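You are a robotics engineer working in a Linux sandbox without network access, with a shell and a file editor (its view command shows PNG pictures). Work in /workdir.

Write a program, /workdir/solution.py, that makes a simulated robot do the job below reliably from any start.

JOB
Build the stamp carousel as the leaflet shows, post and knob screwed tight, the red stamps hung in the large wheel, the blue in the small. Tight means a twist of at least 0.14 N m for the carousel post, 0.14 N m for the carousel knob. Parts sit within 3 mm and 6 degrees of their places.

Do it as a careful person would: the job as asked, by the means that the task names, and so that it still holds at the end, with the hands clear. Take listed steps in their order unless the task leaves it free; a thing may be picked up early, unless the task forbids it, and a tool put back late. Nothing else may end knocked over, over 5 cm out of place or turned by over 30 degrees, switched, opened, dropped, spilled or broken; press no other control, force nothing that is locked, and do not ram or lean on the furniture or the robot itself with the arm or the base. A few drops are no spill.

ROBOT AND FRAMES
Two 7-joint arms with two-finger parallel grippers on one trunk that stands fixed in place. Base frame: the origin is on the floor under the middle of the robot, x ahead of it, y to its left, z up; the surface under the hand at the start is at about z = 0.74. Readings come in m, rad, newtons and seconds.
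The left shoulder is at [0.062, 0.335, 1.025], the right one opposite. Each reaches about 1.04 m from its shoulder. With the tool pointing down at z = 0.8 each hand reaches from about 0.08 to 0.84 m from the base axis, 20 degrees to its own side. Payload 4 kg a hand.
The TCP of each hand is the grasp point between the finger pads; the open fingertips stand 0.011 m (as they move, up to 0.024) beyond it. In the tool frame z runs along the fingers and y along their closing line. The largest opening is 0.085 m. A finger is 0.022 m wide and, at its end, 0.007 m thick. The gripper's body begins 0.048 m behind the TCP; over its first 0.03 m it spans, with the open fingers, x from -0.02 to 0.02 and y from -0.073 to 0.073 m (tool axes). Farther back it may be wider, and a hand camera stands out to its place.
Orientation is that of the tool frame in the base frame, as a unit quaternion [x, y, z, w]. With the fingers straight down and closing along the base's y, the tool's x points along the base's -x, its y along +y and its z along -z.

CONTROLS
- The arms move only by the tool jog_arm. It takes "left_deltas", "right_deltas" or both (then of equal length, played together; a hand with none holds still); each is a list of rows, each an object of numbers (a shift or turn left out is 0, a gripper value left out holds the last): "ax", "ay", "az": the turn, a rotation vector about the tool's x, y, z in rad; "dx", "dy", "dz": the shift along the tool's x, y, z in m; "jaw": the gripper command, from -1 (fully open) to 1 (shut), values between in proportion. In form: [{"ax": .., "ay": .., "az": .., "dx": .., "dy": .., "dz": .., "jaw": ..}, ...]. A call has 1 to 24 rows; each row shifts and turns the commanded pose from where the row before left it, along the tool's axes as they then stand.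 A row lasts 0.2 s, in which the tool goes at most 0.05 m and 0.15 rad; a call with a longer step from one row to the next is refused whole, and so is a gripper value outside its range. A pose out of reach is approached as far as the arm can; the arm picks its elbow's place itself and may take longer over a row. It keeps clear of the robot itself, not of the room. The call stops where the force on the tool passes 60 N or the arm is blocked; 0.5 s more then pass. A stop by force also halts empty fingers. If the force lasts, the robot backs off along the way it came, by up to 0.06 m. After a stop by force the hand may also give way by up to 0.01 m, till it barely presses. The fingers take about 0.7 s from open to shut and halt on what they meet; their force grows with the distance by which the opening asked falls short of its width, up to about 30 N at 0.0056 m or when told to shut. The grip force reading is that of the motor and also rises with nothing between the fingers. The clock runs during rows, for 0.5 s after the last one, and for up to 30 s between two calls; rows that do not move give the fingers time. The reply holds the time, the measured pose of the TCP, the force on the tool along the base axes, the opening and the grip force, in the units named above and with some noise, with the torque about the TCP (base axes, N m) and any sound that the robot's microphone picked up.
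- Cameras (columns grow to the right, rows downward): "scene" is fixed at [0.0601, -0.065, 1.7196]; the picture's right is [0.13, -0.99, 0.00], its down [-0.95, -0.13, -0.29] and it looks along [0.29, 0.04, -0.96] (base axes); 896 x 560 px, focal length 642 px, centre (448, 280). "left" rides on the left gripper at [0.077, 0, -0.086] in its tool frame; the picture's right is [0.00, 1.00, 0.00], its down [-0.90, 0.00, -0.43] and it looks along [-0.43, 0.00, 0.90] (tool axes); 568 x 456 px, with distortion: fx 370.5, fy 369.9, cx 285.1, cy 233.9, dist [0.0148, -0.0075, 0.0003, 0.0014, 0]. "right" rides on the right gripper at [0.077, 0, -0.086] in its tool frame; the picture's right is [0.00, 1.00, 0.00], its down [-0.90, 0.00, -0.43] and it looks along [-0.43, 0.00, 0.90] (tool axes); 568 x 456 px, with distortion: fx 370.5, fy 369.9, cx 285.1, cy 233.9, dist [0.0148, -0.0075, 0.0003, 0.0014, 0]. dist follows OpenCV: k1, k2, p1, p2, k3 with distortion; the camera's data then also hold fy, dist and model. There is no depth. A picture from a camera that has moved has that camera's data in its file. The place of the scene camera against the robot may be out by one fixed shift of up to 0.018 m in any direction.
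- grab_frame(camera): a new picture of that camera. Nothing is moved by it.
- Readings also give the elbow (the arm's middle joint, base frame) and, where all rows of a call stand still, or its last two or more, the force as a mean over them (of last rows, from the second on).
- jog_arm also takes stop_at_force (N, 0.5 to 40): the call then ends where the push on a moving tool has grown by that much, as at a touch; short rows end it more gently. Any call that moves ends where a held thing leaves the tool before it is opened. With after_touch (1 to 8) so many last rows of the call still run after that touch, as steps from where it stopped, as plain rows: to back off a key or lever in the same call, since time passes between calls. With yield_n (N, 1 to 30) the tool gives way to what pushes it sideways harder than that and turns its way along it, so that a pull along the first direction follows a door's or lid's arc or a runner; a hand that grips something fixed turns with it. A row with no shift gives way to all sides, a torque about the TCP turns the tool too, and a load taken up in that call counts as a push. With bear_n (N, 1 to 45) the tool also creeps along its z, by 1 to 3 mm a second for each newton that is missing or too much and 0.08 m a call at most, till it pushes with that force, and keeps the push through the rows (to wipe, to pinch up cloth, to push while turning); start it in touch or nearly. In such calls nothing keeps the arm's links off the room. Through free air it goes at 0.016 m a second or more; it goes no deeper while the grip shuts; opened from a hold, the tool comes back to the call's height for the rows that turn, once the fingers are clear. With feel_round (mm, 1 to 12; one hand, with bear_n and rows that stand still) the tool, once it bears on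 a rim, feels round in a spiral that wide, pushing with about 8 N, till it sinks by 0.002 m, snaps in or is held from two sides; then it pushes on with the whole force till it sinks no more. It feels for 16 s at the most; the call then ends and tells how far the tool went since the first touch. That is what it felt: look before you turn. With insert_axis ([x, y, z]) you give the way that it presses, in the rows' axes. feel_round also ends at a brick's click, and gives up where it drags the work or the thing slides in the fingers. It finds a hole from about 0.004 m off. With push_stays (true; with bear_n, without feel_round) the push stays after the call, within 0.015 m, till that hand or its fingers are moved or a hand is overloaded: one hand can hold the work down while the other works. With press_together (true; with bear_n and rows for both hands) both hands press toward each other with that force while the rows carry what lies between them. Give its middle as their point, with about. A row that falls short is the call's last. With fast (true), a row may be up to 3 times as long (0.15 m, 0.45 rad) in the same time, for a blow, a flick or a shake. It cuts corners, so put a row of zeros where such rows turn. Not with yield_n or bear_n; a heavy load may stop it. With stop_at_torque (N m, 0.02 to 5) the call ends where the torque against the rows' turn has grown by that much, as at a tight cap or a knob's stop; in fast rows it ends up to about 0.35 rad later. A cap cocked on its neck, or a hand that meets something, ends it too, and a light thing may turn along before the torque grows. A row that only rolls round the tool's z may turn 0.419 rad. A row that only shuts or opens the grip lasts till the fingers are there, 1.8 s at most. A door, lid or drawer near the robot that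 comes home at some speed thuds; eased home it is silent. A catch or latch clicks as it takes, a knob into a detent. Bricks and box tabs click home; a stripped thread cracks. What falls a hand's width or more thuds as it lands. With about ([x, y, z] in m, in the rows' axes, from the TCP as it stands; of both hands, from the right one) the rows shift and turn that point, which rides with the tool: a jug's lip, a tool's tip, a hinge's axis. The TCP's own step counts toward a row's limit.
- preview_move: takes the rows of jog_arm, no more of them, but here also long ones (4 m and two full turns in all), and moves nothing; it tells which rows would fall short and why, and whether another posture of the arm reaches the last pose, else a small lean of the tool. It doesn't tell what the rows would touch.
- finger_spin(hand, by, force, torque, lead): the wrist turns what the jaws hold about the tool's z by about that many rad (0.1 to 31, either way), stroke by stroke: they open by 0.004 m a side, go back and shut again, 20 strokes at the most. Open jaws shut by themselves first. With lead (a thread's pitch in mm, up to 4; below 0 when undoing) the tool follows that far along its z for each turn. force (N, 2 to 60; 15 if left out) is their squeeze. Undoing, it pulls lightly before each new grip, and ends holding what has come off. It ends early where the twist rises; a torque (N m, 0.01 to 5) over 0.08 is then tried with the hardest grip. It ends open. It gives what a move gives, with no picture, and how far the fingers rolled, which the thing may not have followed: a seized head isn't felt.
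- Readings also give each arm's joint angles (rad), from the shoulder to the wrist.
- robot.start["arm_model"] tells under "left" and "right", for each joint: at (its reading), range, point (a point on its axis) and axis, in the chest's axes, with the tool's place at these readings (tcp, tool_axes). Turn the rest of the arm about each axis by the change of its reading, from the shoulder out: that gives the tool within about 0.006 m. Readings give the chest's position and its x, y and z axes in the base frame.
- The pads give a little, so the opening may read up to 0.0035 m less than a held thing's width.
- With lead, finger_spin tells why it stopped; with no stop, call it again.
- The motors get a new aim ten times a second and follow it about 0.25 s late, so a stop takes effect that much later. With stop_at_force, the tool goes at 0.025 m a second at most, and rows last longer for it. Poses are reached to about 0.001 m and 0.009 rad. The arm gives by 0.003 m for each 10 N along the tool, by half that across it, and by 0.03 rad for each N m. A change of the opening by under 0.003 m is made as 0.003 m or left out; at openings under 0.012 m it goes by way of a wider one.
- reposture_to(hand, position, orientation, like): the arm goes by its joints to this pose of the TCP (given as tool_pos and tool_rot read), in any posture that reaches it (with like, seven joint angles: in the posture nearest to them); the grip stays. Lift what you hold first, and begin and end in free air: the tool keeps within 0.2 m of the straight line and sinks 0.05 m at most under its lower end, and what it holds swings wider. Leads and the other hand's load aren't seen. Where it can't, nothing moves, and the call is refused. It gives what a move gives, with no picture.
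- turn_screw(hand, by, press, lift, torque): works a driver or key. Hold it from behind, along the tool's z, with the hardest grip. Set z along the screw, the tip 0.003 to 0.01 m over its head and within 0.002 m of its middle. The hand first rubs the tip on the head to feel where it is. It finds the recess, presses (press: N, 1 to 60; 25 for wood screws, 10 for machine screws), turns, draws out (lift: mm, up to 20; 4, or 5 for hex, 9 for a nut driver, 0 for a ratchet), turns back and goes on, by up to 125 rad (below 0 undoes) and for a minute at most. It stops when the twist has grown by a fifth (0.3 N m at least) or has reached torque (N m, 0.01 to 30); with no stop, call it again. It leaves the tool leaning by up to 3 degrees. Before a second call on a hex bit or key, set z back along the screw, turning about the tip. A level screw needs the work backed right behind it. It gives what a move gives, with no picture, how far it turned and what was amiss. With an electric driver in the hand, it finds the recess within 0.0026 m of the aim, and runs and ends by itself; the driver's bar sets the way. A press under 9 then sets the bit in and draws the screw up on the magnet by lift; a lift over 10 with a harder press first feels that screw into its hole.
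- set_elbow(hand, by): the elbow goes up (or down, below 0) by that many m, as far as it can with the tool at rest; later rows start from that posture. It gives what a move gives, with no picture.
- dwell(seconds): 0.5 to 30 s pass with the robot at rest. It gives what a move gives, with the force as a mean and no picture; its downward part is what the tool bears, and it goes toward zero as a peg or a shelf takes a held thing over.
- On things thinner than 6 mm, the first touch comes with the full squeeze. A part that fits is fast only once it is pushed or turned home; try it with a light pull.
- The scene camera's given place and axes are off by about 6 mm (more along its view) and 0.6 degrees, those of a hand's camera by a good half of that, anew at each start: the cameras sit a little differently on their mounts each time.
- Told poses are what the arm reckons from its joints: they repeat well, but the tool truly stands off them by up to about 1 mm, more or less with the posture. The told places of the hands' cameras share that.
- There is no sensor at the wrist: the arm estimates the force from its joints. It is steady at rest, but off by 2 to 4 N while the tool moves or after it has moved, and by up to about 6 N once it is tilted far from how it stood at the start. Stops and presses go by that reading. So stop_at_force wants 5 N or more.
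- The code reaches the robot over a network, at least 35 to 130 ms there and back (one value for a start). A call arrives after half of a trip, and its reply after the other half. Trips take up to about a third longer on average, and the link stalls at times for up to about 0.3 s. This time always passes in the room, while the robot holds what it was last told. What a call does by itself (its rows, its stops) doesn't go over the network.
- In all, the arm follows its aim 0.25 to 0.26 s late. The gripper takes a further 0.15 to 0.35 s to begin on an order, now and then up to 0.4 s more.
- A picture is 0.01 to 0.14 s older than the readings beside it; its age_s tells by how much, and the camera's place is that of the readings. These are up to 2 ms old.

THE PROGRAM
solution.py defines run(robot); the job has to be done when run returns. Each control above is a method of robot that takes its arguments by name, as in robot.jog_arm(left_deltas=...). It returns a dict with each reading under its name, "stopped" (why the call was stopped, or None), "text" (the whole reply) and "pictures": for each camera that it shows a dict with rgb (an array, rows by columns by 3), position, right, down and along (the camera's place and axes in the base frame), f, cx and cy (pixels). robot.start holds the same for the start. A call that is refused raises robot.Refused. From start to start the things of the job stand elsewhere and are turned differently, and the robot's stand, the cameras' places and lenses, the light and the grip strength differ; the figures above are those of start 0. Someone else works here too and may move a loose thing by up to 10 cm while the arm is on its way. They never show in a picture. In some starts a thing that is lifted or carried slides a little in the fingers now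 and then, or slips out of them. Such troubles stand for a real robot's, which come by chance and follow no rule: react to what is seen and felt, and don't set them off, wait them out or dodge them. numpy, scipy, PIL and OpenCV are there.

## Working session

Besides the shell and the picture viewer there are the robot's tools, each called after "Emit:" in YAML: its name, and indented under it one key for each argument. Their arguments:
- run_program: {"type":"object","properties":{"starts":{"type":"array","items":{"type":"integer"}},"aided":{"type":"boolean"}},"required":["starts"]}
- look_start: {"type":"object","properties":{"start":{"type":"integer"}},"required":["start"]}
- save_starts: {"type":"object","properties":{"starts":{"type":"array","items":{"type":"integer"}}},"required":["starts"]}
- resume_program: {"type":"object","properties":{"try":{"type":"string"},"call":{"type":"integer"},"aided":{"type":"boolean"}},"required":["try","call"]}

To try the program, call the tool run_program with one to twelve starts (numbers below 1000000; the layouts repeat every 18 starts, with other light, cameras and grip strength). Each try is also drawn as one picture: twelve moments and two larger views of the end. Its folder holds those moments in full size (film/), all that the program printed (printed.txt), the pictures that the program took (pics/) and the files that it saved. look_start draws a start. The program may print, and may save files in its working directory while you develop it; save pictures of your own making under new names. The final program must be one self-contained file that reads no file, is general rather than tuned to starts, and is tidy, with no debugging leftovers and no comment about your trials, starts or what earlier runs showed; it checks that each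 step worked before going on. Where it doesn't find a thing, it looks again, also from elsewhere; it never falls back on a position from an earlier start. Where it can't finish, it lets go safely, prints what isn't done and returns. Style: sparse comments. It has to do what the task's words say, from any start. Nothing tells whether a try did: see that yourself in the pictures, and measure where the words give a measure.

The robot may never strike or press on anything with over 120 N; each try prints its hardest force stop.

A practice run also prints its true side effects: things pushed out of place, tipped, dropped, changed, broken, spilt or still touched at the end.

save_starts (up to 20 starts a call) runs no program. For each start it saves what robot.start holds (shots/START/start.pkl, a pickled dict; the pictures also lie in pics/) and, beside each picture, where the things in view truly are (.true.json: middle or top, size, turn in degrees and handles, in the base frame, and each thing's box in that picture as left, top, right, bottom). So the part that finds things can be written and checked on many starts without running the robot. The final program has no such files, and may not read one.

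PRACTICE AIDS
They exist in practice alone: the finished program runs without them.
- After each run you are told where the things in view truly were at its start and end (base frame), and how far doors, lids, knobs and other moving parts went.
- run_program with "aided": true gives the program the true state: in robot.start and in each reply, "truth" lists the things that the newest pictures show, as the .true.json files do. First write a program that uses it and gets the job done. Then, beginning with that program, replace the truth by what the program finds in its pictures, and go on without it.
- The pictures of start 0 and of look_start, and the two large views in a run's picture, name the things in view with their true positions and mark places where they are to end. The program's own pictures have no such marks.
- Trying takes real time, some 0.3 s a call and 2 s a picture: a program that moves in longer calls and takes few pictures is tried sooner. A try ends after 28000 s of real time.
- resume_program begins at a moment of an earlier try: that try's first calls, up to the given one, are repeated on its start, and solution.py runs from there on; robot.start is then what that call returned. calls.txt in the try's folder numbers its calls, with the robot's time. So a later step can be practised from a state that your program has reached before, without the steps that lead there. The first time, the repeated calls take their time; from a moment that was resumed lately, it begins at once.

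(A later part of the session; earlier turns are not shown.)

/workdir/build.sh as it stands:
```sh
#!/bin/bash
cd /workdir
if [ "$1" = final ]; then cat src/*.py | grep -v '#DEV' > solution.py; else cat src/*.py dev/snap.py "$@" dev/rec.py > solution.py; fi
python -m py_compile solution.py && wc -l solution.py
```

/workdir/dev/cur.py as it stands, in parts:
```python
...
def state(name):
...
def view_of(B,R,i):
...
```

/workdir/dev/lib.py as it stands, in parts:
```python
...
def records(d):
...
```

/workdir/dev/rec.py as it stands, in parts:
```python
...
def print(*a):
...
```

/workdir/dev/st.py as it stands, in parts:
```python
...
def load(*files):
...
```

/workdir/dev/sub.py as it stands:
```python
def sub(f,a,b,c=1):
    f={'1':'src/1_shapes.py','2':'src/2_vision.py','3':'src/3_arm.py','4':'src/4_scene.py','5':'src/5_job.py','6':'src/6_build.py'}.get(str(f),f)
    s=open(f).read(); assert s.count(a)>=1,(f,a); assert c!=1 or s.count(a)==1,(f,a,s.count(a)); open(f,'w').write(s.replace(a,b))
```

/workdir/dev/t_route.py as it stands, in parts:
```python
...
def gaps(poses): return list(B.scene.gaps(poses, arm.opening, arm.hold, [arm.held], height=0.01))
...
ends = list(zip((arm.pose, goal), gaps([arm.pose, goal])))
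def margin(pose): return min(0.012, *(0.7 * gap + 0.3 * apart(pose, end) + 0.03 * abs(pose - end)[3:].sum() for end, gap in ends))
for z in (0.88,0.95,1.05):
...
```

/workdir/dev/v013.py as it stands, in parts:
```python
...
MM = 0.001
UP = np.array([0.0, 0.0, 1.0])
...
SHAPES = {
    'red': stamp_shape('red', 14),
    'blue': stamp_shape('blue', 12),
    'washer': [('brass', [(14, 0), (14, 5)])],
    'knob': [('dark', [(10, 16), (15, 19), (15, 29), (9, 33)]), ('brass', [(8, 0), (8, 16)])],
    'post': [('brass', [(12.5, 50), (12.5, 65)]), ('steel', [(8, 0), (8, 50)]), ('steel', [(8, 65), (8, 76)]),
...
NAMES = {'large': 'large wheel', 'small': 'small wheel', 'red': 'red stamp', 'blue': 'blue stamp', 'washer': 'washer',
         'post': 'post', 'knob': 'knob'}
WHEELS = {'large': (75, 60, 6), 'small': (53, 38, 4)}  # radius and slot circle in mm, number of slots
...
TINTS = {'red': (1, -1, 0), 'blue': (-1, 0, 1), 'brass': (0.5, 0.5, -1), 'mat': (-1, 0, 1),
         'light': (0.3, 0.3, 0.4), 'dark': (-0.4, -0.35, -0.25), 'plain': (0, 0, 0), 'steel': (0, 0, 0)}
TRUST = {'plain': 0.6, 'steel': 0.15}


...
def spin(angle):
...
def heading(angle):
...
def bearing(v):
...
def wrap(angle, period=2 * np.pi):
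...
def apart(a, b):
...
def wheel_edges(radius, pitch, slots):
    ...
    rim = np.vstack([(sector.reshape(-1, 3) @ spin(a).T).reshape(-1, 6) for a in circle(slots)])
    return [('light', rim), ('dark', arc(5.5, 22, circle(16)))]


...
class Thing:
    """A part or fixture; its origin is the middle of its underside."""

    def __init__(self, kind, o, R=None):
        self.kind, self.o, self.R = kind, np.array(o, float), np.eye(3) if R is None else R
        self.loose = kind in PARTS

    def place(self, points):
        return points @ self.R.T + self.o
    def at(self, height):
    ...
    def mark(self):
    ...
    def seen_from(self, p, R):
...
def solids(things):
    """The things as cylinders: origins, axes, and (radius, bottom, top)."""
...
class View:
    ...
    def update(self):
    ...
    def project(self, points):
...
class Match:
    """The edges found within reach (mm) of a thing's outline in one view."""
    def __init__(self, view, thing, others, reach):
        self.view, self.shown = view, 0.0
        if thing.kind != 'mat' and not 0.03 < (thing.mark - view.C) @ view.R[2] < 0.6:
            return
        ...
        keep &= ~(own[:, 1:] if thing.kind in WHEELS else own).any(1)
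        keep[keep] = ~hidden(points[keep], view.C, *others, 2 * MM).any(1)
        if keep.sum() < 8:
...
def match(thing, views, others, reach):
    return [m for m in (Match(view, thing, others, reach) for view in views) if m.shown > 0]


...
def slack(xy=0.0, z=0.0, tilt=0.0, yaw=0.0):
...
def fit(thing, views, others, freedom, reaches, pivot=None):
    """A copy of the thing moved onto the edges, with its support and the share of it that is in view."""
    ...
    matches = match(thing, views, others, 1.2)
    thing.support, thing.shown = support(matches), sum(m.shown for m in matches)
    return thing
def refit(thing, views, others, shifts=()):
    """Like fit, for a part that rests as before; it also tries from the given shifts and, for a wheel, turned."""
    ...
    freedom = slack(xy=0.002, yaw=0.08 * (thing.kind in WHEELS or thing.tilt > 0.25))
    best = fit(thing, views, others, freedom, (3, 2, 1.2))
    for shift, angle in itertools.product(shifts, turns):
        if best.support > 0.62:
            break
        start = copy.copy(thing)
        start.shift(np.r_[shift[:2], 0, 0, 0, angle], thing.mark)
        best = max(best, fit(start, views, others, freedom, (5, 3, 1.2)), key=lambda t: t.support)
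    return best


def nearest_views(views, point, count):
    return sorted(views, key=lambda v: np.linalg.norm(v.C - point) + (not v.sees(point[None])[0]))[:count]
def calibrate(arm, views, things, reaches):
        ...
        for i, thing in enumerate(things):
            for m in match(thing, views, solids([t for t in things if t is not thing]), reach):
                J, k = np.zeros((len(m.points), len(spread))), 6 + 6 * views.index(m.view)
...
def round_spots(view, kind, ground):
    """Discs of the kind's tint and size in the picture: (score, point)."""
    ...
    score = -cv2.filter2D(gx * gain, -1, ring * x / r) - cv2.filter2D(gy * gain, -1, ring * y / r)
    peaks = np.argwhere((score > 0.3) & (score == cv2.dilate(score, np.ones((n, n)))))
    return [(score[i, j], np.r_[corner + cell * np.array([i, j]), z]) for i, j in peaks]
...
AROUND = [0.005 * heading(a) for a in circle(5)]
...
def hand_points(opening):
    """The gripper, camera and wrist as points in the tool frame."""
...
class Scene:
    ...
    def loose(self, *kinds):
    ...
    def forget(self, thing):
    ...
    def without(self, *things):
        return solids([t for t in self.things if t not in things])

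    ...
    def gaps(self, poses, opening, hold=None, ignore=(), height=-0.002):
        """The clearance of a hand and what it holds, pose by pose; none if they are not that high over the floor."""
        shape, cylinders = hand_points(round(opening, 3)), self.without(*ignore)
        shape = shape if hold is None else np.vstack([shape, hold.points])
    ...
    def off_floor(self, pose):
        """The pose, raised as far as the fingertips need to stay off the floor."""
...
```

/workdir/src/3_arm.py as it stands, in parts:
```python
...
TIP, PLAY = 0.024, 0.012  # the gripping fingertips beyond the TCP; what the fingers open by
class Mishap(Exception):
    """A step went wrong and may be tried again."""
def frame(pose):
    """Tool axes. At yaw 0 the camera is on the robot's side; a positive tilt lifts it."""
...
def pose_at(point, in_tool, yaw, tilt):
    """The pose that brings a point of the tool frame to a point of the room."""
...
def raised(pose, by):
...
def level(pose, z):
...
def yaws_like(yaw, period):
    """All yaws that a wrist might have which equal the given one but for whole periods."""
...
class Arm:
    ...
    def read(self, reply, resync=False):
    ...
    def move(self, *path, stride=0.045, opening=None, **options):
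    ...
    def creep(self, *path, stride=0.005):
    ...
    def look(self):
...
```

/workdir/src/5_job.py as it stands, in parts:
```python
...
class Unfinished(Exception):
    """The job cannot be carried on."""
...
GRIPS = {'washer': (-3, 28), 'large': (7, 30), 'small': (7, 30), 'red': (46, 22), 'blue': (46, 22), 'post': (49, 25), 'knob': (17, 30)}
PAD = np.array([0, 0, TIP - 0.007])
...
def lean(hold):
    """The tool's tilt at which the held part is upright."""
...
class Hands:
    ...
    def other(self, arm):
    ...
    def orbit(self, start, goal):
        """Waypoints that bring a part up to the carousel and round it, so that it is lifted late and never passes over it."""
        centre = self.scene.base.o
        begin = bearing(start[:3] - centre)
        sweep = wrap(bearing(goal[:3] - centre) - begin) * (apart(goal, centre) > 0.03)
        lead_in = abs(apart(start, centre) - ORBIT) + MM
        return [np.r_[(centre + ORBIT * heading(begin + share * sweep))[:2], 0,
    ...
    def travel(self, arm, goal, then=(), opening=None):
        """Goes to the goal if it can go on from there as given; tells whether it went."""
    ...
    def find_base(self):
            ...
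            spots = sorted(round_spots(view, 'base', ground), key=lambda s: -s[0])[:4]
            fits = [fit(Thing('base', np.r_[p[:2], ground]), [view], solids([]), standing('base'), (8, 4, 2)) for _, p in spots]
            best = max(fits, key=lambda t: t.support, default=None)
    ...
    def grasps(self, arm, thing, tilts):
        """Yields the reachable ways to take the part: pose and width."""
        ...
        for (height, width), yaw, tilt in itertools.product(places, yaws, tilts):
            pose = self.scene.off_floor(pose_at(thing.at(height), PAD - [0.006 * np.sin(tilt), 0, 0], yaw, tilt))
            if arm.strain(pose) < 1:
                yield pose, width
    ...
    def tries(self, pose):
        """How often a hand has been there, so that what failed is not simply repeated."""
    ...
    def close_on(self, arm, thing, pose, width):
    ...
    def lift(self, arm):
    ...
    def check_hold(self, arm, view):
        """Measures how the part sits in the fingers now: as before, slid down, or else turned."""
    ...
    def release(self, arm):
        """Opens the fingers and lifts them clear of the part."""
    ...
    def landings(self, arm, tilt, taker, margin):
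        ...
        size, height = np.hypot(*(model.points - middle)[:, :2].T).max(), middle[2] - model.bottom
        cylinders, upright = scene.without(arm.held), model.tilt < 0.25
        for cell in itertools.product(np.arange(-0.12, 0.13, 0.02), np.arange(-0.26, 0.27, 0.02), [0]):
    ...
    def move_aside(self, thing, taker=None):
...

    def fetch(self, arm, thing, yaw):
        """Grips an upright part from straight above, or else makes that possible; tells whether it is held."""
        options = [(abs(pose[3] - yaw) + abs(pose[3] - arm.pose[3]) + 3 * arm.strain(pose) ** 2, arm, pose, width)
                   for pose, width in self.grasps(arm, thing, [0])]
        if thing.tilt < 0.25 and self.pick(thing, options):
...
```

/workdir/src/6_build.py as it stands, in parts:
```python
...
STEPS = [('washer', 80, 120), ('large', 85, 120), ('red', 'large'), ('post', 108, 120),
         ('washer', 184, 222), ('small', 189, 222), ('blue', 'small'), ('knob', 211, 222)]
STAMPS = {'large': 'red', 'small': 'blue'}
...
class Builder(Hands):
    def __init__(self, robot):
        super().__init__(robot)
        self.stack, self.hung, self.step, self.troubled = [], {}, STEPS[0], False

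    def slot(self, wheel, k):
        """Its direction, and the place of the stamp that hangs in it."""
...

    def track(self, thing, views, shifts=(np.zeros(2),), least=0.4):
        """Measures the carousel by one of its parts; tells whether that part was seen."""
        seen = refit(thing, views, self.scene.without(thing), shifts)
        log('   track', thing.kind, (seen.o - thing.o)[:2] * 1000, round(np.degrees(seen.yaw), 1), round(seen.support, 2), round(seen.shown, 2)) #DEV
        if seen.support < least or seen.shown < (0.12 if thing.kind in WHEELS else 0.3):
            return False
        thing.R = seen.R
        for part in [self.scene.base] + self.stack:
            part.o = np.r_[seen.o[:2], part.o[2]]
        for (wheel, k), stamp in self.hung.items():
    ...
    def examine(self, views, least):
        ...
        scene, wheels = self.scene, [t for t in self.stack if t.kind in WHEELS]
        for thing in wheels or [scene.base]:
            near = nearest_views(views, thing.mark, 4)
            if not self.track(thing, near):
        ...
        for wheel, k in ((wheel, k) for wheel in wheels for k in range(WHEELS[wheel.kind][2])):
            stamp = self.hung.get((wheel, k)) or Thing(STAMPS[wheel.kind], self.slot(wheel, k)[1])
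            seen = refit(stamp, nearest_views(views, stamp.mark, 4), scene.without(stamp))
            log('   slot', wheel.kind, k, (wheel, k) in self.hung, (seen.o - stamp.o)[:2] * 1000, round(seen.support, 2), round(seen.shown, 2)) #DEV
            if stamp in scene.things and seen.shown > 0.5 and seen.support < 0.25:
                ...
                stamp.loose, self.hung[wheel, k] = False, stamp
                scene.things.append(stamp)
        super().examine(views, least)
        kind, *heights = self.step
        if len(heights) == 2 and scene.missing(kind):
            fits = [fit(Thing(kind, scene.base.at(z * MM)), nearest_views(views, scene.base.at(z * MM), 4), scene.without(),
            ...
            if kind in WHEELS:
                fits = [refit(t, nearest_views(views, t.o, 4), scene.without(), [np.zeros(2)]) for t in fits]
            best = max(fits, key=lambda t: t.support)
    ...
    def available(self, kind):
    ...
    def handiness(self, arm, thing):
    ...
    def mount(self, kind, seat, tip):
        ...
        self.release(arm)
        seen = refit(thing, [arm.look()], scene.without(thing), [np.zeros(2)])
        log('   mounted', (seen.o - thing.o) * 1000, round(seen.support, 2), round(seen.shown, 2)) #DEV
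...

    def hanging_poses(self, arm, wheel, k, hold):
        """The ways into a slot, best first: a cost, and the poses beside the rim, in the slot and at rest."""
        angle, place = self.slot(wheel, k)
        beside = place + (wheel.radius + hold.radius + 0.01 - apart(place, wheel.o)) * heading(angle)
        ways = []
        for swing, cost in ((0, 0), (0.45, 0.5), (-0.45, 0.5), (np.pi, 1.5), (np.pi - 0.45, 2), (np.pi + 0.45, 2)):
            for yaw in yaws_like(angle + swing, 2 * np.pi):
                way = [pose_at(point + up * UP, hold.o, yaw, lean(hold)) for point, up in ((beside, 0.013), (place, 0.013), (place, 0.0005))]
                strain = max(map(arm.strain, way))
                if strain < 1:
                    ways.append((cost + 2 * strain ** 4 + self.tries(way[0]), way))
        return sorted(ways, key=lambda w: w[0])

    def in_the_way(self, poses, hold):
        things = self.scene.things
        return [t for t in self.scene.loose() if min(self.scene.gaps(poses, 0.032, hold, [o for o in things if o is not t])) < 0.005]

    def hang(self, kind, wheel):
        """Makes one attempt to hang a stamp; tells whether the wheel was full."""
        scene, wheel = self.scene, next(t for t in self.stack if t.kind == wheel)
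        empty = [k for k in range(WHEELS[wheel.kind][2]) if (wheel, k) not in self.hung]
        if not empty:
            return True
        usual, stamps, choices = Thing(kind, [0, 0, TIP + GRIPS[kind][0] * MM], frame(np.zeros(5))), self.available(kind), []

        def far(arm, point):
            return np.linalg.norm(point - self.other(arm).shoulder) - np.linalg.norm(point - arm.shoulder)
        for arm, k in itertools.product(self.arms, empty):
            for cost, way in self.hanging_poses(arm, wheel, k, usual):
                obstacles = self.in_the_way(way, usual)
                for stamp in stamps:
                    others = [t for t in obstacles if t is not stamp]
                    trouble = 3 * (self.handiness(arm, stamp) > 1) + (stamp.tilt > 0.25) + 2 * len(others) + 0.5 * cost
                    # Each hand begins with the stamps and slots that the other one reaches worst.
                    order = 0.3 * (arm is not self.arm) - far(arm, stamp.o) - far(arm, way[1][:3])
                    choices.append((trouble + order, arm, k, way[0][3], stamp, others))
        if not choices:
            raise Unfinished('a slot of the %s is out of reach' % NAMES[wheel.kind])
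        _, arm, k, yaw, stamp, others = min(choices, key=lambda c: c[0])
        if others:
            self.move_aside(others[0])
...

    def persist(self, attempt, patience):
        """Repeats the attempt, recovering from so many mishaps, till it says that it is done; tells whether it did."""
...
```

```bash
cd /workdir && cp -r src dev/src_014 && python - <<'EOF'
exec(open('dev/sub.py').read())
sub(1,'''    """A part or fixture; its origin is the middle of its underside."""

''','''    """A part or fixture; its origin is the middle of its underside."""
    riders = ()  # things that are fitted along with it, in its frame

''')
sub(2,'''        self.view, self.shown = view, 0.0
''','''        self.view, self.thing, self.shown = view, thing, 0.0
''')
sub(2,'*others, 2 * MM)','*solids(others), 2 * MM)')
sub(2,'''    return [m for m in (Match(view, thing, others, reach) for view in views) if m.shown > 0]
''','''    group = [thing] + [Thing(t.kind, thing.place(t.o)) for t in thing.riders]
    matches = (Match(view, t, [o for o in others + group if o is not t], reach) for t in group for view in views)
    return [m for m in matches if m.shown > 0]
''')
sub(2,'sum(m.shown for m in matches)','sum(m.shown for m in matches if m.thing is thing)')
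sub(2,'solids([t for t in things if t is not thing])','[t for t in things if t is not thing]')
sub(4,'return solids([t for t in self.things if t not in things])','return [t for t in self.things if t not in things]')
sub(4,'hand_points(round(opening, 3)), self.without(*ignore)','hand_points(round(opening, 3)), solids(self.without(*ignore))')
sub(5,'[view], solids([]),','[view], [],')
sub(5,'cylinders, upright = scene.without(arm.held),','cylinders, upright = solids(scene.without(arm.held)),')
EOF
cat > dev/t_wheel.py <<'EOF'
exec(open('dev/cur.py').read())
S=pickle.load(open('dev/wheelset.pkl','rb'))
S=[s for s in S if not (s[0]=='014_start1' and s[1]>430)]
def variant(B,wheel,v,extra,tint,riders,always,bonus,second):
    TINTS['light']=tint
    stamps=[s for (w,k),s in B.hung.items() if w is wheel and riders]
    others=B.scene.without(wheel,*stamps)
    others=[t for t in others if not(t.loose and t.kind in('red','blue'))]+extra
    w=copy.copy(wheel); w.riders=[s.seen_from(wheel.o,wheel.R) for s in stamps]
    w.R=spin(PERT)@w.R
    freedom=slack(xy=0.002,yaw=0.08)
    best=fit(w,[v],others,freedom,(3,2,1.2)); best.support+=bonus
    for a in np.arange(-4,4)*np.pi/4/WHEELS[w.kind][2]:
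        if best.support>0.62+bonus and not always: break
        st=copy.copy(w); st.R=spin(a)@st.R
        best=max(best,fit(st,[v],others,freedom,(5,3,1.2)),key=lambda t:t.support)
    return best
L=(0.3,0.3,0.4)
V={'old':(L,0,0,0,0),'riders':(L,1,1,0.02,0),'plain+riders':((0,0,0),1,1,0.02,0),'warm+riders':((0.7,0.3,-0.4),1,1,0.02,0)}
rng=np.random.default_rng(0)
res={k:[] for k in V}
for n,(name,i,kind,B,v,extra,T) in enumerate(S):
    v=copy.copy(v); v.rgb=cv2.imdecode(v.rgb,1); v.update()
    wheel=[t for t in B.stack if t.kind==kind][0]
    PERT=0 if n%2 else rng.uniform(-0.25,0.25)
    for k,a in V.items():
        t0=time.time(); w=variant(B,wheel,v,extra,*a)
        e=np.degrees(wrap(w.yaw-np.radians(T['yaw']+ (0 if kind=='small' else 0)),2*np.pi/WHEELS[kind][2]))
        res[k].append((n,kind=='small',e,*((w.o-T['centre'])[:2]*1000),w.support,w.shown,time.time()-t0))
pickle.dump(res,open('dev/res.pkl','wb'))
for k,r in res.items():
    r=np.array(r); r=r[r[:,6]>0.12]
    for sm in (0,1):
        q=r[r[:,1]==sm]; e=abs(q[:,2]); xy=np.hypot(q[:,3],q[:,4])
        print(k,'small' if sm else 'large',len(q),'yaw pct',np.percentile(e,[50,90,99,100]),'xy',np.percentile(xy,[50,90,99,100]),'support',np.percentile(q[:,5],[0,2,10,50]),'t',q[:,7].mean().round(2))
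        print('     bad',[(S[int(a[0])][:2],round(a[2],1),round(a[5],2),round(a[6],2)) for a in q[e>3.5]][:8])
EOF
time python dev/t_wheel.py
```

```text
old large 182 yaw pct [0.489 4.838 8.85  9.487] xy [0.694 1.468 2.201 4.752] support [0.435 0.541 0.64  0.748] t 0.04
     bad [(('013_start18', 456), np.float64(-7.6), np.float64(0.71), np.float64(0.35)), (('013_start25', 325), np.float64(-4.8), np.float64(0.75), np.float64(0.68)), (('013_start25', 465), np.float64(-9.4), np.float64(0.64), np.float64(0.76)), (('013_start25', 535), np.float64(-9.5), np.float64(0.63), np.float64(0.76)), (('013_start25', 605), np.float64(5.0), np.float64(0.76), np.float64(0.68)), (('013_start5', 242), np.float64(-4.8), np.float64(0.67), np.float64(0.37)), (('013_start5', 260), np.float64(4.9), np.float64(0.74), np.float64(0.31)), (('014_start1', 239), np.float64(-4.5), np.float64(0.65), np.float64(0.77))]
old small 108 yaw pct [ 0.299  6.047 10.185 11.027] xy [0.584 1.12  1.637 1.836] support [0.365 0.49  0.629 0.749] t 0.05
     bad [(('013_start18', 368), np.float64(6.9), np.float64(0.64), np.float64(0.85)), (('013_start18', 402), np.float64(9.0), np.float64(0.68), np.float64(0.69)), (('013_start18', 420), np.float64(7.9), np.float64(0.7), np.float64(0.53)), (('013_start5', 378), np.float64(-3.5), np.float64(0.72), np.float64(0.4)), (('013_start5', 395), np.float64(-4.3), np.float64(0.62), np.float64(0.41)), (('013_start5', 412), np.float64(-4.8), np.float64(0.61), np.float64(0.46)), (('013_start9', 479), np.float64(-6.6), np.float64(0.72), np.float64(0.54)), (('014_start1', 422), np.float64(-11.0), np.float64(0.48), np.float64(0.39))]
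riders large 182 yaw pct [0.298 0.998 1.799 2.412] xy [0.814 1.632 2.092 2.241] support [0.615 0.664 0.721 0.815] t 0.41
     bad []
riders small 108 yaw pct [0.469 1.031 1.59  1.7  ] xy [0.72  1.27  1.923 2.057] support [0.556 0.622 0.674 0.8  ] t 0.41
     bad []
plain+riders large 182 yaw pct [0.305 0.984 1.773 2.411] xy [0.805 1.605 2.076 2.241] support [0.615 0.674 0.734 0.817] t 0.42
     bad []
plain+riders small 108 yaw pct [0.473 1.028 1.587 1.703] xy [0.713 1.271 1.845 2.055] support [0.556 0.623 0.698 0.806] t 0.41
     bad []
warm+riders large 182 yaw pct [0.295 0.995 1.802 2.412] xy [0.815 1.621 2.092 2.239] support [0.615 0.653 0.725 0.821] t 0.41
     bad []
warm+riders small 108 yaw pct [0.493 1.037 1.604 1.701] xy [0.722 1.263 1.929 2.098] support [0.556 0.602 0.664 0.761] t 0.41
     bad []
real	6m23.395s
user	6m23.354s
sys	0m0.167s
```

```bash
cd /workdir && python - <<'EOF'
exec(open('dev/sub.py').read())
sub(1,"return [('light', rim),","return [('rim', rim),")
sub(1,"'plain': (0, 0, 0), 'steel': (0, 0, 0)}","'rim': (0, 0, 0), 'plain': (0, 0, 0), 'steel': (0, 0, 0)}")
sub(2,'''    best = fit(thing, views, others, freedom, (3, 2, 1.2))
    for shift, angle in itertools.product(shifts, turns):
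        if best.support > 0.62:
            break
        start = copy.copy(thing)
        start.shift(np.r_[shift[:2], 0, 0, 0, angle], thing.mark)
        best = max(best, fit(start, views, others, freedom, (5, 3, 1.2)), key=lambda t: t.support)
    return best
''','''    best = fit(thing, views, others, freedom, (3, 2, 1.2))
    for shift in (np.zeros(2), *shifts):
        if best.support > 0.62 and (shift.any() or thing.kind not in WHEELS):
            break
        for angle in turns:
            start = copy.copy(thing)
            start.shift(np.r_[shift[:2], 0, 0, 0, angle], thing.mark)
            seen = fit(start, views, others, freedom, (5, 3, 1.2))
            best = seen if seen.support > best.support + 0.015 else best
    return best
''')
sub(5,"0.7 * gap + 0.3 * apart(pose, end)","min(0.6 * gap, 0.005) + 0.3 * apart(pose, end)")
sub(6,'''    def track(self, thing, views, shifts=(np.zeros(2),), least=0.4):
        """Measures the carousel by one of its parts; tells whether that part was seen."""
        seen = refit(thing, views, self.scene.without(thing), shifts)
''','''    def track(self, thing, views, shifts=(), least=0.4):
        """Measures the carousel by one of its parts, a wheel's turn also by its stamps; tells whether that part was seen."""
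        laden, stamps = copy.copy(thing), [stamp for (wheel, _), stamp in self.hung.items() if wheel is thing]
        laden.riders = [stamp.seen_from(thing.o, thing.R) for stamp in stamps]
        seen = refit(laden, views, self.scene.without(thing, *stamps), shifts)
''')
sub(6,'''        thing.R = seen.R
        for part in''','''        thing.R = seen.R
        seen = fit(Thing(thing.kind, seen.o, seen.R), views, self.scene.without(thing), slack(xy=0.001), (2, 1.2))
        for part in''')
sub(6,"scene.without(), [np.zeros(2)]) for t in fits]","scene.without()) for t in fits]")
sub(6,"scene.without(thing), [np.zeros(2)])","scene.without(thing))")
EOF
cat > dev/t_wheel2.py <<'EOF'
exec(open('dev/cur.py').read())
log=lambda *a:None
S=pickle.load(open('dev/wheelset.pkl','rb'))
S=[s for s in S if not (s[0]=='014_start1' and s[1]>430)]
rng=np.random.default_rng(0); r=[]
for n,(name,i,kind,B,v,extra,T) in enumerate(S):
    v=copy.copy(v); v.rgb=cv2.imdecode(v.rgb,1); v.update()
    wheel=[t for t in B.stack if t.kind==kind][0]
    B.scene.things=[t for t in B.scene.things if not(t.loose and t.kind in('red','blue'))]+extra
    t0=time.time(); ok=B.track(wheel,[v]); w=wheel
    e=np.degrees(wrap(w.yaw-np.radians(T['yaw']),2*np.pi/WHEELS[kind][2]))
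    if ok: r.append((n,kind=='small',e,*((w.o-T['centre'])[:2]*1000),time.time()-t0))
r=np.array(r)
for sm in (0,1):
    q=r[r[:,1]==sm]; e=abs(q[:,2]); xy=np.hypot(q[:,3],q[:,4])
    print('small' if sm else 'large',len(q),'yaw pct',np.percentile(e,[50,90,99,100]),'xy',np.percentile(xy,[50,90,99,100]),'t',q[:,5].mean().round(2))
EOF
cat > dev/t_vivid.py <<'EOF'
exec(open('dev/cur.py').read())
log=lambda *a:None
out={k:[] for k in ('red','blue','washer','post')}; bad={k:[] for k in out}
for d in sorted(glob.glob('runs/014_*')+glob.glob('runs/013_*')):
    R=records(d); s=min(int(f.split('B_')[1][:-4]) for f in glob.glob(d+'/B_*.pkl')); B=pickle.load(open(d+'/B_%d.pkl'%s,'rb'))
    for i in range(1,s+1):
        if R[i][0]!='grab_frame': continue
        v=view_of(B,R,i)
        for kind in out:
            tint=SHAPES[kind][0][0]; L=np.log(v.rgb+np.float32(12))@np.float32(TINTS[tint]); L=cv2.GaussianBlur(L,None,3)
            for sc,p in round_spots(v,kind,0.749):
                u=np.clip(v.project(p[None])[0].astype(int),0,[567,455]); val=L[u[1],u[0]]
                near=min(np.linalg.norm(v.project(t.mark[None])[0]-u) for t in B.scene.things if t.kind==kind)
                (out if near<6 else bad)[kind].append(val)
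for k in out: print(k,len(out[k]),np.percentile(out[k],[0,1,5,50]),'| false',len(bad[k]),np.percentile(bad[k],[50,75,90,99]))
EOF
(python dev/t_wheel2.py > /tmp/w2.txt 2>&1 &) ; python dev/t_vivid.py; sleep 100; cat /tmp/w2.txt
```

```text
red 446 [0.429 0.569 0.661 0.876] | false 1787 [0.121 0.165 0.217 0.477]
blue 305 [0.549 0.606 0.743 1.005] | false 3595 [0.157 0.209 0.257 0.546]
washer 227 [0.167 0.179 0.219 0.362] | false 2237 [0.26  0.318 0.375 0.855]
post 76 [0.031 0.06  0.166 0.675] | false 2510 [0.267 0.325 0.383 0.575]
large 182 yaw pct [0.296 0.952 1.774 2.411] xy [0.723 1.466 2.12  2.388] t 0.39
small 108 yaw pct [0.474 1.014 1.56  1.722] xy [0.591 1.148 1.64  1.843] t 0.4
```

```bash
cd /workdir && python - <<'EOF'
exec(open('dev/sub.py').read())
sub(1,"TRUST = {'plain': 0.6, 'steel': 0.15}","TRUST = {'plain': 0.6, 'steel': 0.15}\nVIVID = {'red': 0.3, 'blue': 0.35}  # the least tint of these paints")
sub(2,"    peaks = np.argwhere((score > 0.3) &","    score *= cv2.GaussianBlur(flat, None, 2) > VIVID.get(tint, -np.inf)\n    peaks = np.argwhere((score > 0.3) &")
sub(5,'''        """Waypoints that bring a part up to the carousel and round it, so that it is lifted late and never passes over it."""
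        centre = self.scene.base.o
        begin = bearing(start[:3] - centre)
        sweep = wrap(bearing(goal[:3] - centre) - begin) * (apart(goal, centre) > 0.03)
''','''        """Waypoints that carry a part low round the carousel, to be lifted beside it and away from the table's edge."""
        centre = self.scene.base.o
        begin = bearing(start[:3] - centre)
        sweep = wrap((bearing(goal[:3] - centre) if apart(goal, centre) > 0.03 else np.clip(begin, -np.pi / 2, np.pi / 2)) - begin)
''')
sub(5,'''            pose = self.scene.off_floor(pose_at(thing.at(height), PAD - [0.006 * np.sin(tilt), 0, 0], yaw, tilt))
''','''            point = thing.at(height + min(0.011 * abs(tilt), 0.0025) * (thing.tilt < 0.25))
            pose = self.scene.off_floor(pose_at(point, PAD - [0.006 * np.sin(tilt), 0, 0], yaw, tilt))
''')
sub(5,'''    def fetch(self, arm, thing, yaw):
        """Grips an upright part from straight above, or else''','''    def fetch(self, arm, thing, yaw, tilt=0.0):
        """Grips an upright part from above, or else''')
sub(5,"self.grasps(arm, thing, [0])]","self.grasps(arm, thing, [tilt])]")
s=open('src/6_build.py').read()
a=s.index("    def hanging_poses"); b=s.index("    def persist")
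s=s[:a]+'''    def hanging_poses(self, arm, wheel, k, hold):
        """The ways into a slot, best first: a cost, and the poses beside the rim, in the slot and at rest."""
        angle, place = self.slot(wheel, k)
        beside = place + (wheel.radius + hold.radius + 0.01 - apart(place, wheel.o)) * heading(angle)
        ways = []
        for swing, cost in ((0, 0), (0.45, 0.5), (-0.45, 0.5), (np.pi, 1.5), (np.pi - 0.45, 2), (np.pi + 0.45, 2)):
            for yaw in yaws_like(angle + swing, 2 * np.pi):
                way = [pose_at(point + up * UP, hold.o, yaw, lean(hold)) for point, up in ((beside, 0.013), (place, 0.013), (place, 0.0005))]
                strain = max(map(arm.strain, way))
                if strain < 1:
                    ways.append((cost + 2 * strain ** 4 + self.tries(way[0]), way))
        return sorted(ways, key=lambda w: w[0])

    def ways_in(self, arm, wheel, k):
        """The best ways into a slot for a stamp that is yet to be taken: cost, poses and hold. Leaning, the hand reaches farther."""
        kind, ways = STAMPS[wheel.kind], []
        for tilt in (0, -0.2, 0.2):
            axes = frame([0, 0, 0, 0, tilt])
            hold = Thing(kind, [0, 0, TIP] - GRIPS[kind][0] * MM * axes[2], axes.T)
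            ways += [(cost + 6 * abs(tilt), way, hold) for cost, way in self.hanging_poses(arm, wheel, k, hold)]
        return sorted(ways, key=lambda w: w[0])[:4]

    def in_the_way(self, poses, hold):
        return [t for t in self.scene.loose() if min(self.scene.gaps(poses, 0.032, hold, self.scene.without(t))) < 0.005]

    def hang(self, kind, wheel):
        """Makes one attempt to hang a stamp; tells whether the wheel was full."""
        scene, wheel = self.scene, next(t for t in self.stack if t.kind == wheel)
        for k in [k for w, k in self.doubtful if w is wheel]:
            self.revisit(wheel, k)
        empty = [k for k in range(WHEELS[wheel.kind][2]) if (wheel, k) not in self.hung]
        if not empty:
            return True
        stamps, choices = self.available(kind), []

        def far(arm, point):
            return np.linalg.norm(point - self.other(arm).shoulder) - np.linalg.norm(point - arm.shoulder)
        for arm, k in itertools.product(self.arms, empty):
            for cost, way, hold in self.ways_in(arm, wheel, k):
                obstacles = self.in_the_way(way, hold)
                for stamp in stamps:
                    others = [t for t in obstacles if t is not stamp]
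                    trouble = 3 * (self.handiness(arm, stamp) > 1) + (stamp.tilt > 0.25) + 2 * len(others) + 0.5 * cost
                    # Each hand begins with the stamps and slots that the other one reaches worst.
                    order = 0.3 * (arm is not self.arm) - far(arm, stamp.o) - far(arm, way[1][:3])
                    choices.append((trouble + order, arm, k, way[0], stamp, others))
        if not choices:
            raise Unfinished('a slot of the %s is out of reach' % NAMES[wheel.kind])
        _, arm, k, planned, stamp, others = min(choices, key=lambda c: c[0])
        if others:
            self.move_aside(others[0])
        if others or not self.fetch(arm, stamp, *planned[3:]):
            return False
        self.lift(arm)
        for k, way in ((j, way) for j in sorted(empty, key=lambda j: j != k) for _, way in self.hanging_poses(arm, wheel, j, arm.hold)):
            if min(scene.gaps(way, 0.032, arm.hold, [stamp, wheel])) > 0.002 and self.travel(arm, way[0], then=way[1:]):
                self.tried.append(way[0])
                self.insert(arm, wheel, k)
                self.check_slot(arm, wheel, k)
                return False
        self.tried.append(planned)
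        raise Mishap('no free slot can be reached')

    def insert(self, arm, wheel, k):
        """Slides the held stamp into the slot beside it and lets it down."""
        stamp, view = arm.held, arm.look()
        self.check_hold(arm, view)
        if stamp.tilt > 0.12:
            raise Mishap('the stamp sits askew in the fingers')
        yaw = arm.pose[3]
        in_view = np.cos(yaw - self.slot(wheel, k)[0]) > 0  # else the fingers hide the wheel
        if in_view and not self.track(wheel, [view]):
            raise Mishap('the carousel is not where it was')
        ways, place = [way for _, way in self.hanging_poses(arm, wheel, k, arm.hold)], self.slot(wheel, k)[1]
        beside, inside, rest = min(ways or [[arm.pose] * 3], key=lambda way: abs(way[0][3] - yaw))
        if arm.creep(beside, inside) and apart(stamp.o, place) < 0.005:
            arm.creep(rest, stride=0.003)
        if stamp.o[2] > place[2] + 0.003:
            self.check_hold(arm, arm.look())
        log('hang', stamp.kind, k, arm.side, arm.pose, 'off', (stamp.o - place) * 1000, arm.reply[arm.side + '_force']) #DEV
        if stamp.o[2] > place[2] + 0.003 or stamp.tilt > 0.12:
            arm.move(level(arm.pose, inside[2]), beside, stride=0.01)
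            raise Mishap('the stamp did not go into the slot')
        self.release(arm)
        stamp.o, stamp.R, stamp.loose, self.hung[wheel, k] = place, np.eye(3), False, stamp

    def check_slot(self, arm, wheel, k):
        """Looks at the hung stamp under the hand, and sets it right if it is off its place."""
        for _ in range(3):
            stamp, views = self.hung.pop((wheel, k)), [arm.look()]
            self.track(wheel, views)
            angle, stamp.o = self.slot(wheel, k)
            place, seen = stamp.o, refit(stamp, views, self.scene.without(stamp), AROUND + [0.01 * heading(angle)])
            log('   hung', (seen.o - stamp.o) * 1000, round(seen.support, 2), round(seen.shown, 2)) #DEV
            if seen.support < 0.35:
                self.scene.forget(stamp)
                raise Mishap('the stamp did not stay in its slot')
            if apart(seen.o, place) < 0.0025:
                self.hung[wheel, k] = stamp
                return
            stamp.o, (tips, width) = seen.o, MM * np.array(GRIPS[stamp.kind])
            self.close_on(arm, stamp, pose_at(stamp.at(tips + 0.002), [0, 0, TIP], *arm.pose[3:]), width)
            rest = pose_at(place, arm.hold.o, arm.pose[3], lean(arm.hold))
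            arm.creep(raised(arm.pose, 0.004), raised(rest, 0.004), rest, stride=0.003)
            self.release(arm)
            self.hung[wheel, k] = stamp
        print('A %s may be off its place.' % NAMES[stamp.kind])

    def revisit(self, wheel, k):
        self.doubtful.remove((wheel, k))
        ways = sorted(((cost, arm, way[2]) for arm in self.arms for cost, way, _ in self.ways_in(arm, wheel, k)), key=lambda w: w[0])
        for _, arm, rest in ways:
            if (wheel, k) in self.hung and self.travel(arm, raised(rest, 0.04), then=[rest], opening=0.034):
                return self.check_slot(arm, wheel, k)

'''+s[b:]
open('src/6_build.py','w').write(s)
sub(6,"self.stack, self.hung, self.step, self.troubled = [], {}, STEPS[0], False","self.stack, self.hung, self.doubtful, self.step, self.troubled = [], {}, set(), STEPS[0], False")
sub(6,'''            stamp = self.hung.get((wheel, k)) or Thing(STAMPS[wheel.kind], self.slot(wheel, k)[1])
            seen = refit(stamp, nearest_views(views, stamp.mark, 4), scene.without(stamp))
''','''            angle, place = self.slot(wheel, k)
            stamp = self.hung.get((wheel, k)) or Thing(STAMPS[wheel.kind], place)
            seen = refit(stamp, nearest_views(views, stamp.mark, 4), scene.without(stamp), np.outer([0.005, 0.01], heading(angle)))
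''')
sub(6,'''                scene.things.append(stamp)
        super().examine''','''                scene.things.append(stamp)
            if stamp in scene.things and seen.support > least and apart(seen.o, place) > 0.0025:
                self.doubtful.add((wheel, k))
        super().examine''')
EOF
./build.sh && python - <<'EOF'
exec(open('dev/cur.py').read())
B=state('014_start17_376'); w=B.stack[-1]
for k in range(4):
  for arm in B.arms:
    print(k,arm.side,[(round(c,2),way[0],round(max(map(arm.strain,way)),2),round(min(B.scene.gaps(way,0.032,h,[w]+[s for (ww,j),s in B.hung.items() if ww is w and j==k])),4)) for c,way,h in B.ways_in(arm,w,k)][:3])
EOF
```

```text
1584 solution.py
0 left [(np.float64(0.98), array([ 0.575,  0.085,  0.982,  1.997, -0.   ]), np.float64(0.7), np.float64(0.0108)), (np.float64(0.98), array([ 0.575,  0.085,  0.982,  1.097, -0.   ]), np.float64(0.7), np.float64(0.0123)), (np.float64(1.42), array([0.575, 0.09 , 0.982, 1.547, 0.2  ]), np.float64(0.58), np.float64(0.0135))]
0 right [(np.float64(2.16), array([ 0.575,  0.08 ,  0.982, -4.736, -0.2  ]), np.float64(0.83), np.float64(0.0135)), (np.float64(3.28), array([ 0.577,  0.081,  0.982, -4.286, -0.2  ]), np.float64(0.94), np.float64(0.0076)), (np.float64(3.5), array([ 0.573,  0.081,  0.982, -5.186, -0.2  ]), np.float64(0.97), np.float64(0.0076))]
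1 left [(np.float64(0.35), array([ 0.498,  0.012,  0.982,  3.118, -0.   ]), np.float64(0.65), np.float64(0.0135)), (np.float64(0.85), array([ 0.498,  0.012,  0.982,  3.568, -0.   ]), np.float64(0.65), np.float64(0.0108)), (np.float64(0.85), array([ 0.498,  0.012,  0.982,  2.668, -0.   ]), np.float64(0.65), np.float64(0.0108))]
1 right [(np.float64(0.99), array([ 0.498,  0.012,  0.982, -2.715, -0.   ]), np.float64(0.7), np.float64(0.0108)), (np.float64(0.99), array([ 0.498,  0.012,  0.982, -3.615, -0.   ]), np.float64(0.7), np.float64(0.0108)), (np.float64(1.31), array([ 0.493,  0.012,  0.982, -3.165,  0.2  ]), np.float64(0.49), np.float64(0.0135))]
2 left [(np.float64(1.58), array([ 0.571, -0.065,  0.982,  4.689, -0.   ]), np.float64(0.94), np.float64(0.0135)), (np.float64(1.95), array([ 0.571, -0.06 ,  0.982,  4.689, -0.2  ]), np.float64(0.78), np.float64(0.0135)), (np.float64(2.08), array([ 0.571, -0.065,  0.982,  4.239, -0.   ]), np.float64(0.94), np.float64(0.0108))]
2 right [(np.float64(1.1), array([ 0.571, -0.065,  0.982, -1.144, -0.   ]), np.float64(0.74), np.float64(0.0123)), (np.float64(1.1), array([ 0.571, -0.065,  0.982, -2.044, -0.   ]), np.float64(0.74), np.float64(0.0108)), (np.float64(1.46), array([ 0.571, -0.07 ,  0.982, -1.594,  0.2  ]), np.float64(0.6), np.float64(0.0135))]
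3 left [(np.float64(2.24), array([ 0.643,  0.008,  0.982, -0.024, -0.2  ]), np.float64(0.85), np.float64(0.0135)), (np.float64(2.88), array([ 0.644,  0.006,  0.982,  0.426, -0.2  ]), np.float64(0.88), np.float64(0.0076)), (np.float64(3.49), array([0.643, 0.008, 0.982, 3.118, 0.2  ]), np.float64(0.79), np.float64(0.0135))]
3 right [(np.float64(2.2), array([ 0.643,  0.008,  0.982, -0.024, -0.2  ]), np.float64(0.84), np.float64(0.0135)), (np.float64(3.2), array([ 0.644,  0.01 ,  0.982, -0.474, -0.2  ]), np.float64(0.93), np.float64(0.0076)), (np.float64(3.67), array([ 0.644,  0.006,  0.982,  0.426, -0.2  ]), np.float64(1.0), np.float64(0.0076))]
```

```bash
cd /workdir && python - <<'EOF'
exec(open('dev/sub.py').read())
sub(6,'''            angle, stamp.o = self.slot(wheel, k)
            place, seen = stamp.o, refit(stamp, views, self.scene.without(stamp), AROUND + [0.01 * heading(angle)])
''','''            angle, place = self.slot(wheel, k)
            stamp.o, self.hung[wheel, k] = place, stamp
            seen = refit(stamp, views, self.scene.without(stamp), AROUND + [0.01 * heading(angle)])
''')
sub(6,'''                self.hung[wheel, k] = stamp
                return
''','''                return
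''')
sub(6,'''            self.release(arm)
            self.hung[wheel, k] = stamp
        print(''','''            self.release(arm)
        print(''')
sub(6,'''        for thing in wheels or [scene.base]:
''','''        self.hung = {slot: stamp for slot, stamp in self.hung.items() if stamp in scene.things}
        for thing in wheels or [scene.base]:
''')
EOF
./build.sh && cat dev/fake.py | head -40 && for r in 014_start1 014_start12 014_start17; do python dev/fake.py runs/$r 2>&1 | grep -v '   try' | tail -5; done
```

```text
1584 solution.py
"""Kinematic stand-in: the survey pictures come from a recording, the rest is skipped."""
exec(open('dev/lib.py').read())
exec(''.join(open(f).read() for f in sorted(glob.glob('src/*.py'))))
log=print
d=sys.argv[1]; R=records(d)
class Rb:
    start=R[0][2]
    class Refused(Exception): pass
B=Builder(Rb)
arms={a.side:a for a in B.arms}; pics=[]; last=R[0][2]
for nm,k,r in R[1:]:
    if nm=='grab_frame': pics.append((last,r['pictures'][k['camera']]))
    elif 'left_tool_pos' in r: last=r
def look(a):
    r,P=pics.pop(0); a.read(r,True); return View(P,a)
Arm.look=look; Arm.can=lambda *a:True
def mv(a,*path,**k): a.pose=path[-1]; a.p=a.pose[:3]; a.R=frame(a.pose); return True
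Arm.move=mv
t=time.time(); B.survey(); print(time.time()-t)
n=int(d.split('start')[1]); T=truth0(n); H={'red':.062,'blue':.062,'washer':.005,'knob':.033,'post':.114,'large':.022,'small':.022}
E=[]
for t in B.scene.loose():
    c=t.at(H[t.kind]/2); e=[(c-x['centre'])*1000 for x in T if any(k in x['name'] for k in H) and 'foot' not in x['name'] and kind_of(x)==t.kind]
    if e: e=min(e,key=np.linalg.norm); E+=[e]*bool(np.linalg.norm(e)<30)
E=np.array(E); print('ERR',len(E),E.mean(0),E.std(0),np.abs(E).max(0),'support',np.mean([t.support for t in B.scene.loose()]))
   washer [ 0.48  -0.184  0.757] 0 0.72
   post [ 0.615 -0.18   0.749] 0 0.64
   knob [ 0.459 -0.273  0.749] 0 0.79
7.676692247390747
ERR 16 [1.187 0.962 0.074] [0.781 0.718 0.218] [2.218 2.728 0.5  ] support 0.7940833919829486
   washer [ 0.428 -0.186  0.757] 0 0.8
   post [ 0.563 -0.181  0.749] 0 0.67
   knob [ 0.31  -0.13   0.749] 0 0.8
7.803246736526489
ERR 16 [-0.462 -0.225  0.139] [0.612 0.733 0.246] [1.39  1.224 0.724] support 0.8142926307954375
   washer [ 0.528 -0.136  0.757] 0 0.79
   post [ 0.663 -0.132  0.749] 0 0.62
   knob [0.39  0.084 0.74 ] 0 0.75
7.411068677902222
ERR 16 [-0.151 -1.006  0.094] [0.624 0.849 0.195] [1.099 2.304 0.5  ] support 0.8099065780200005
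```

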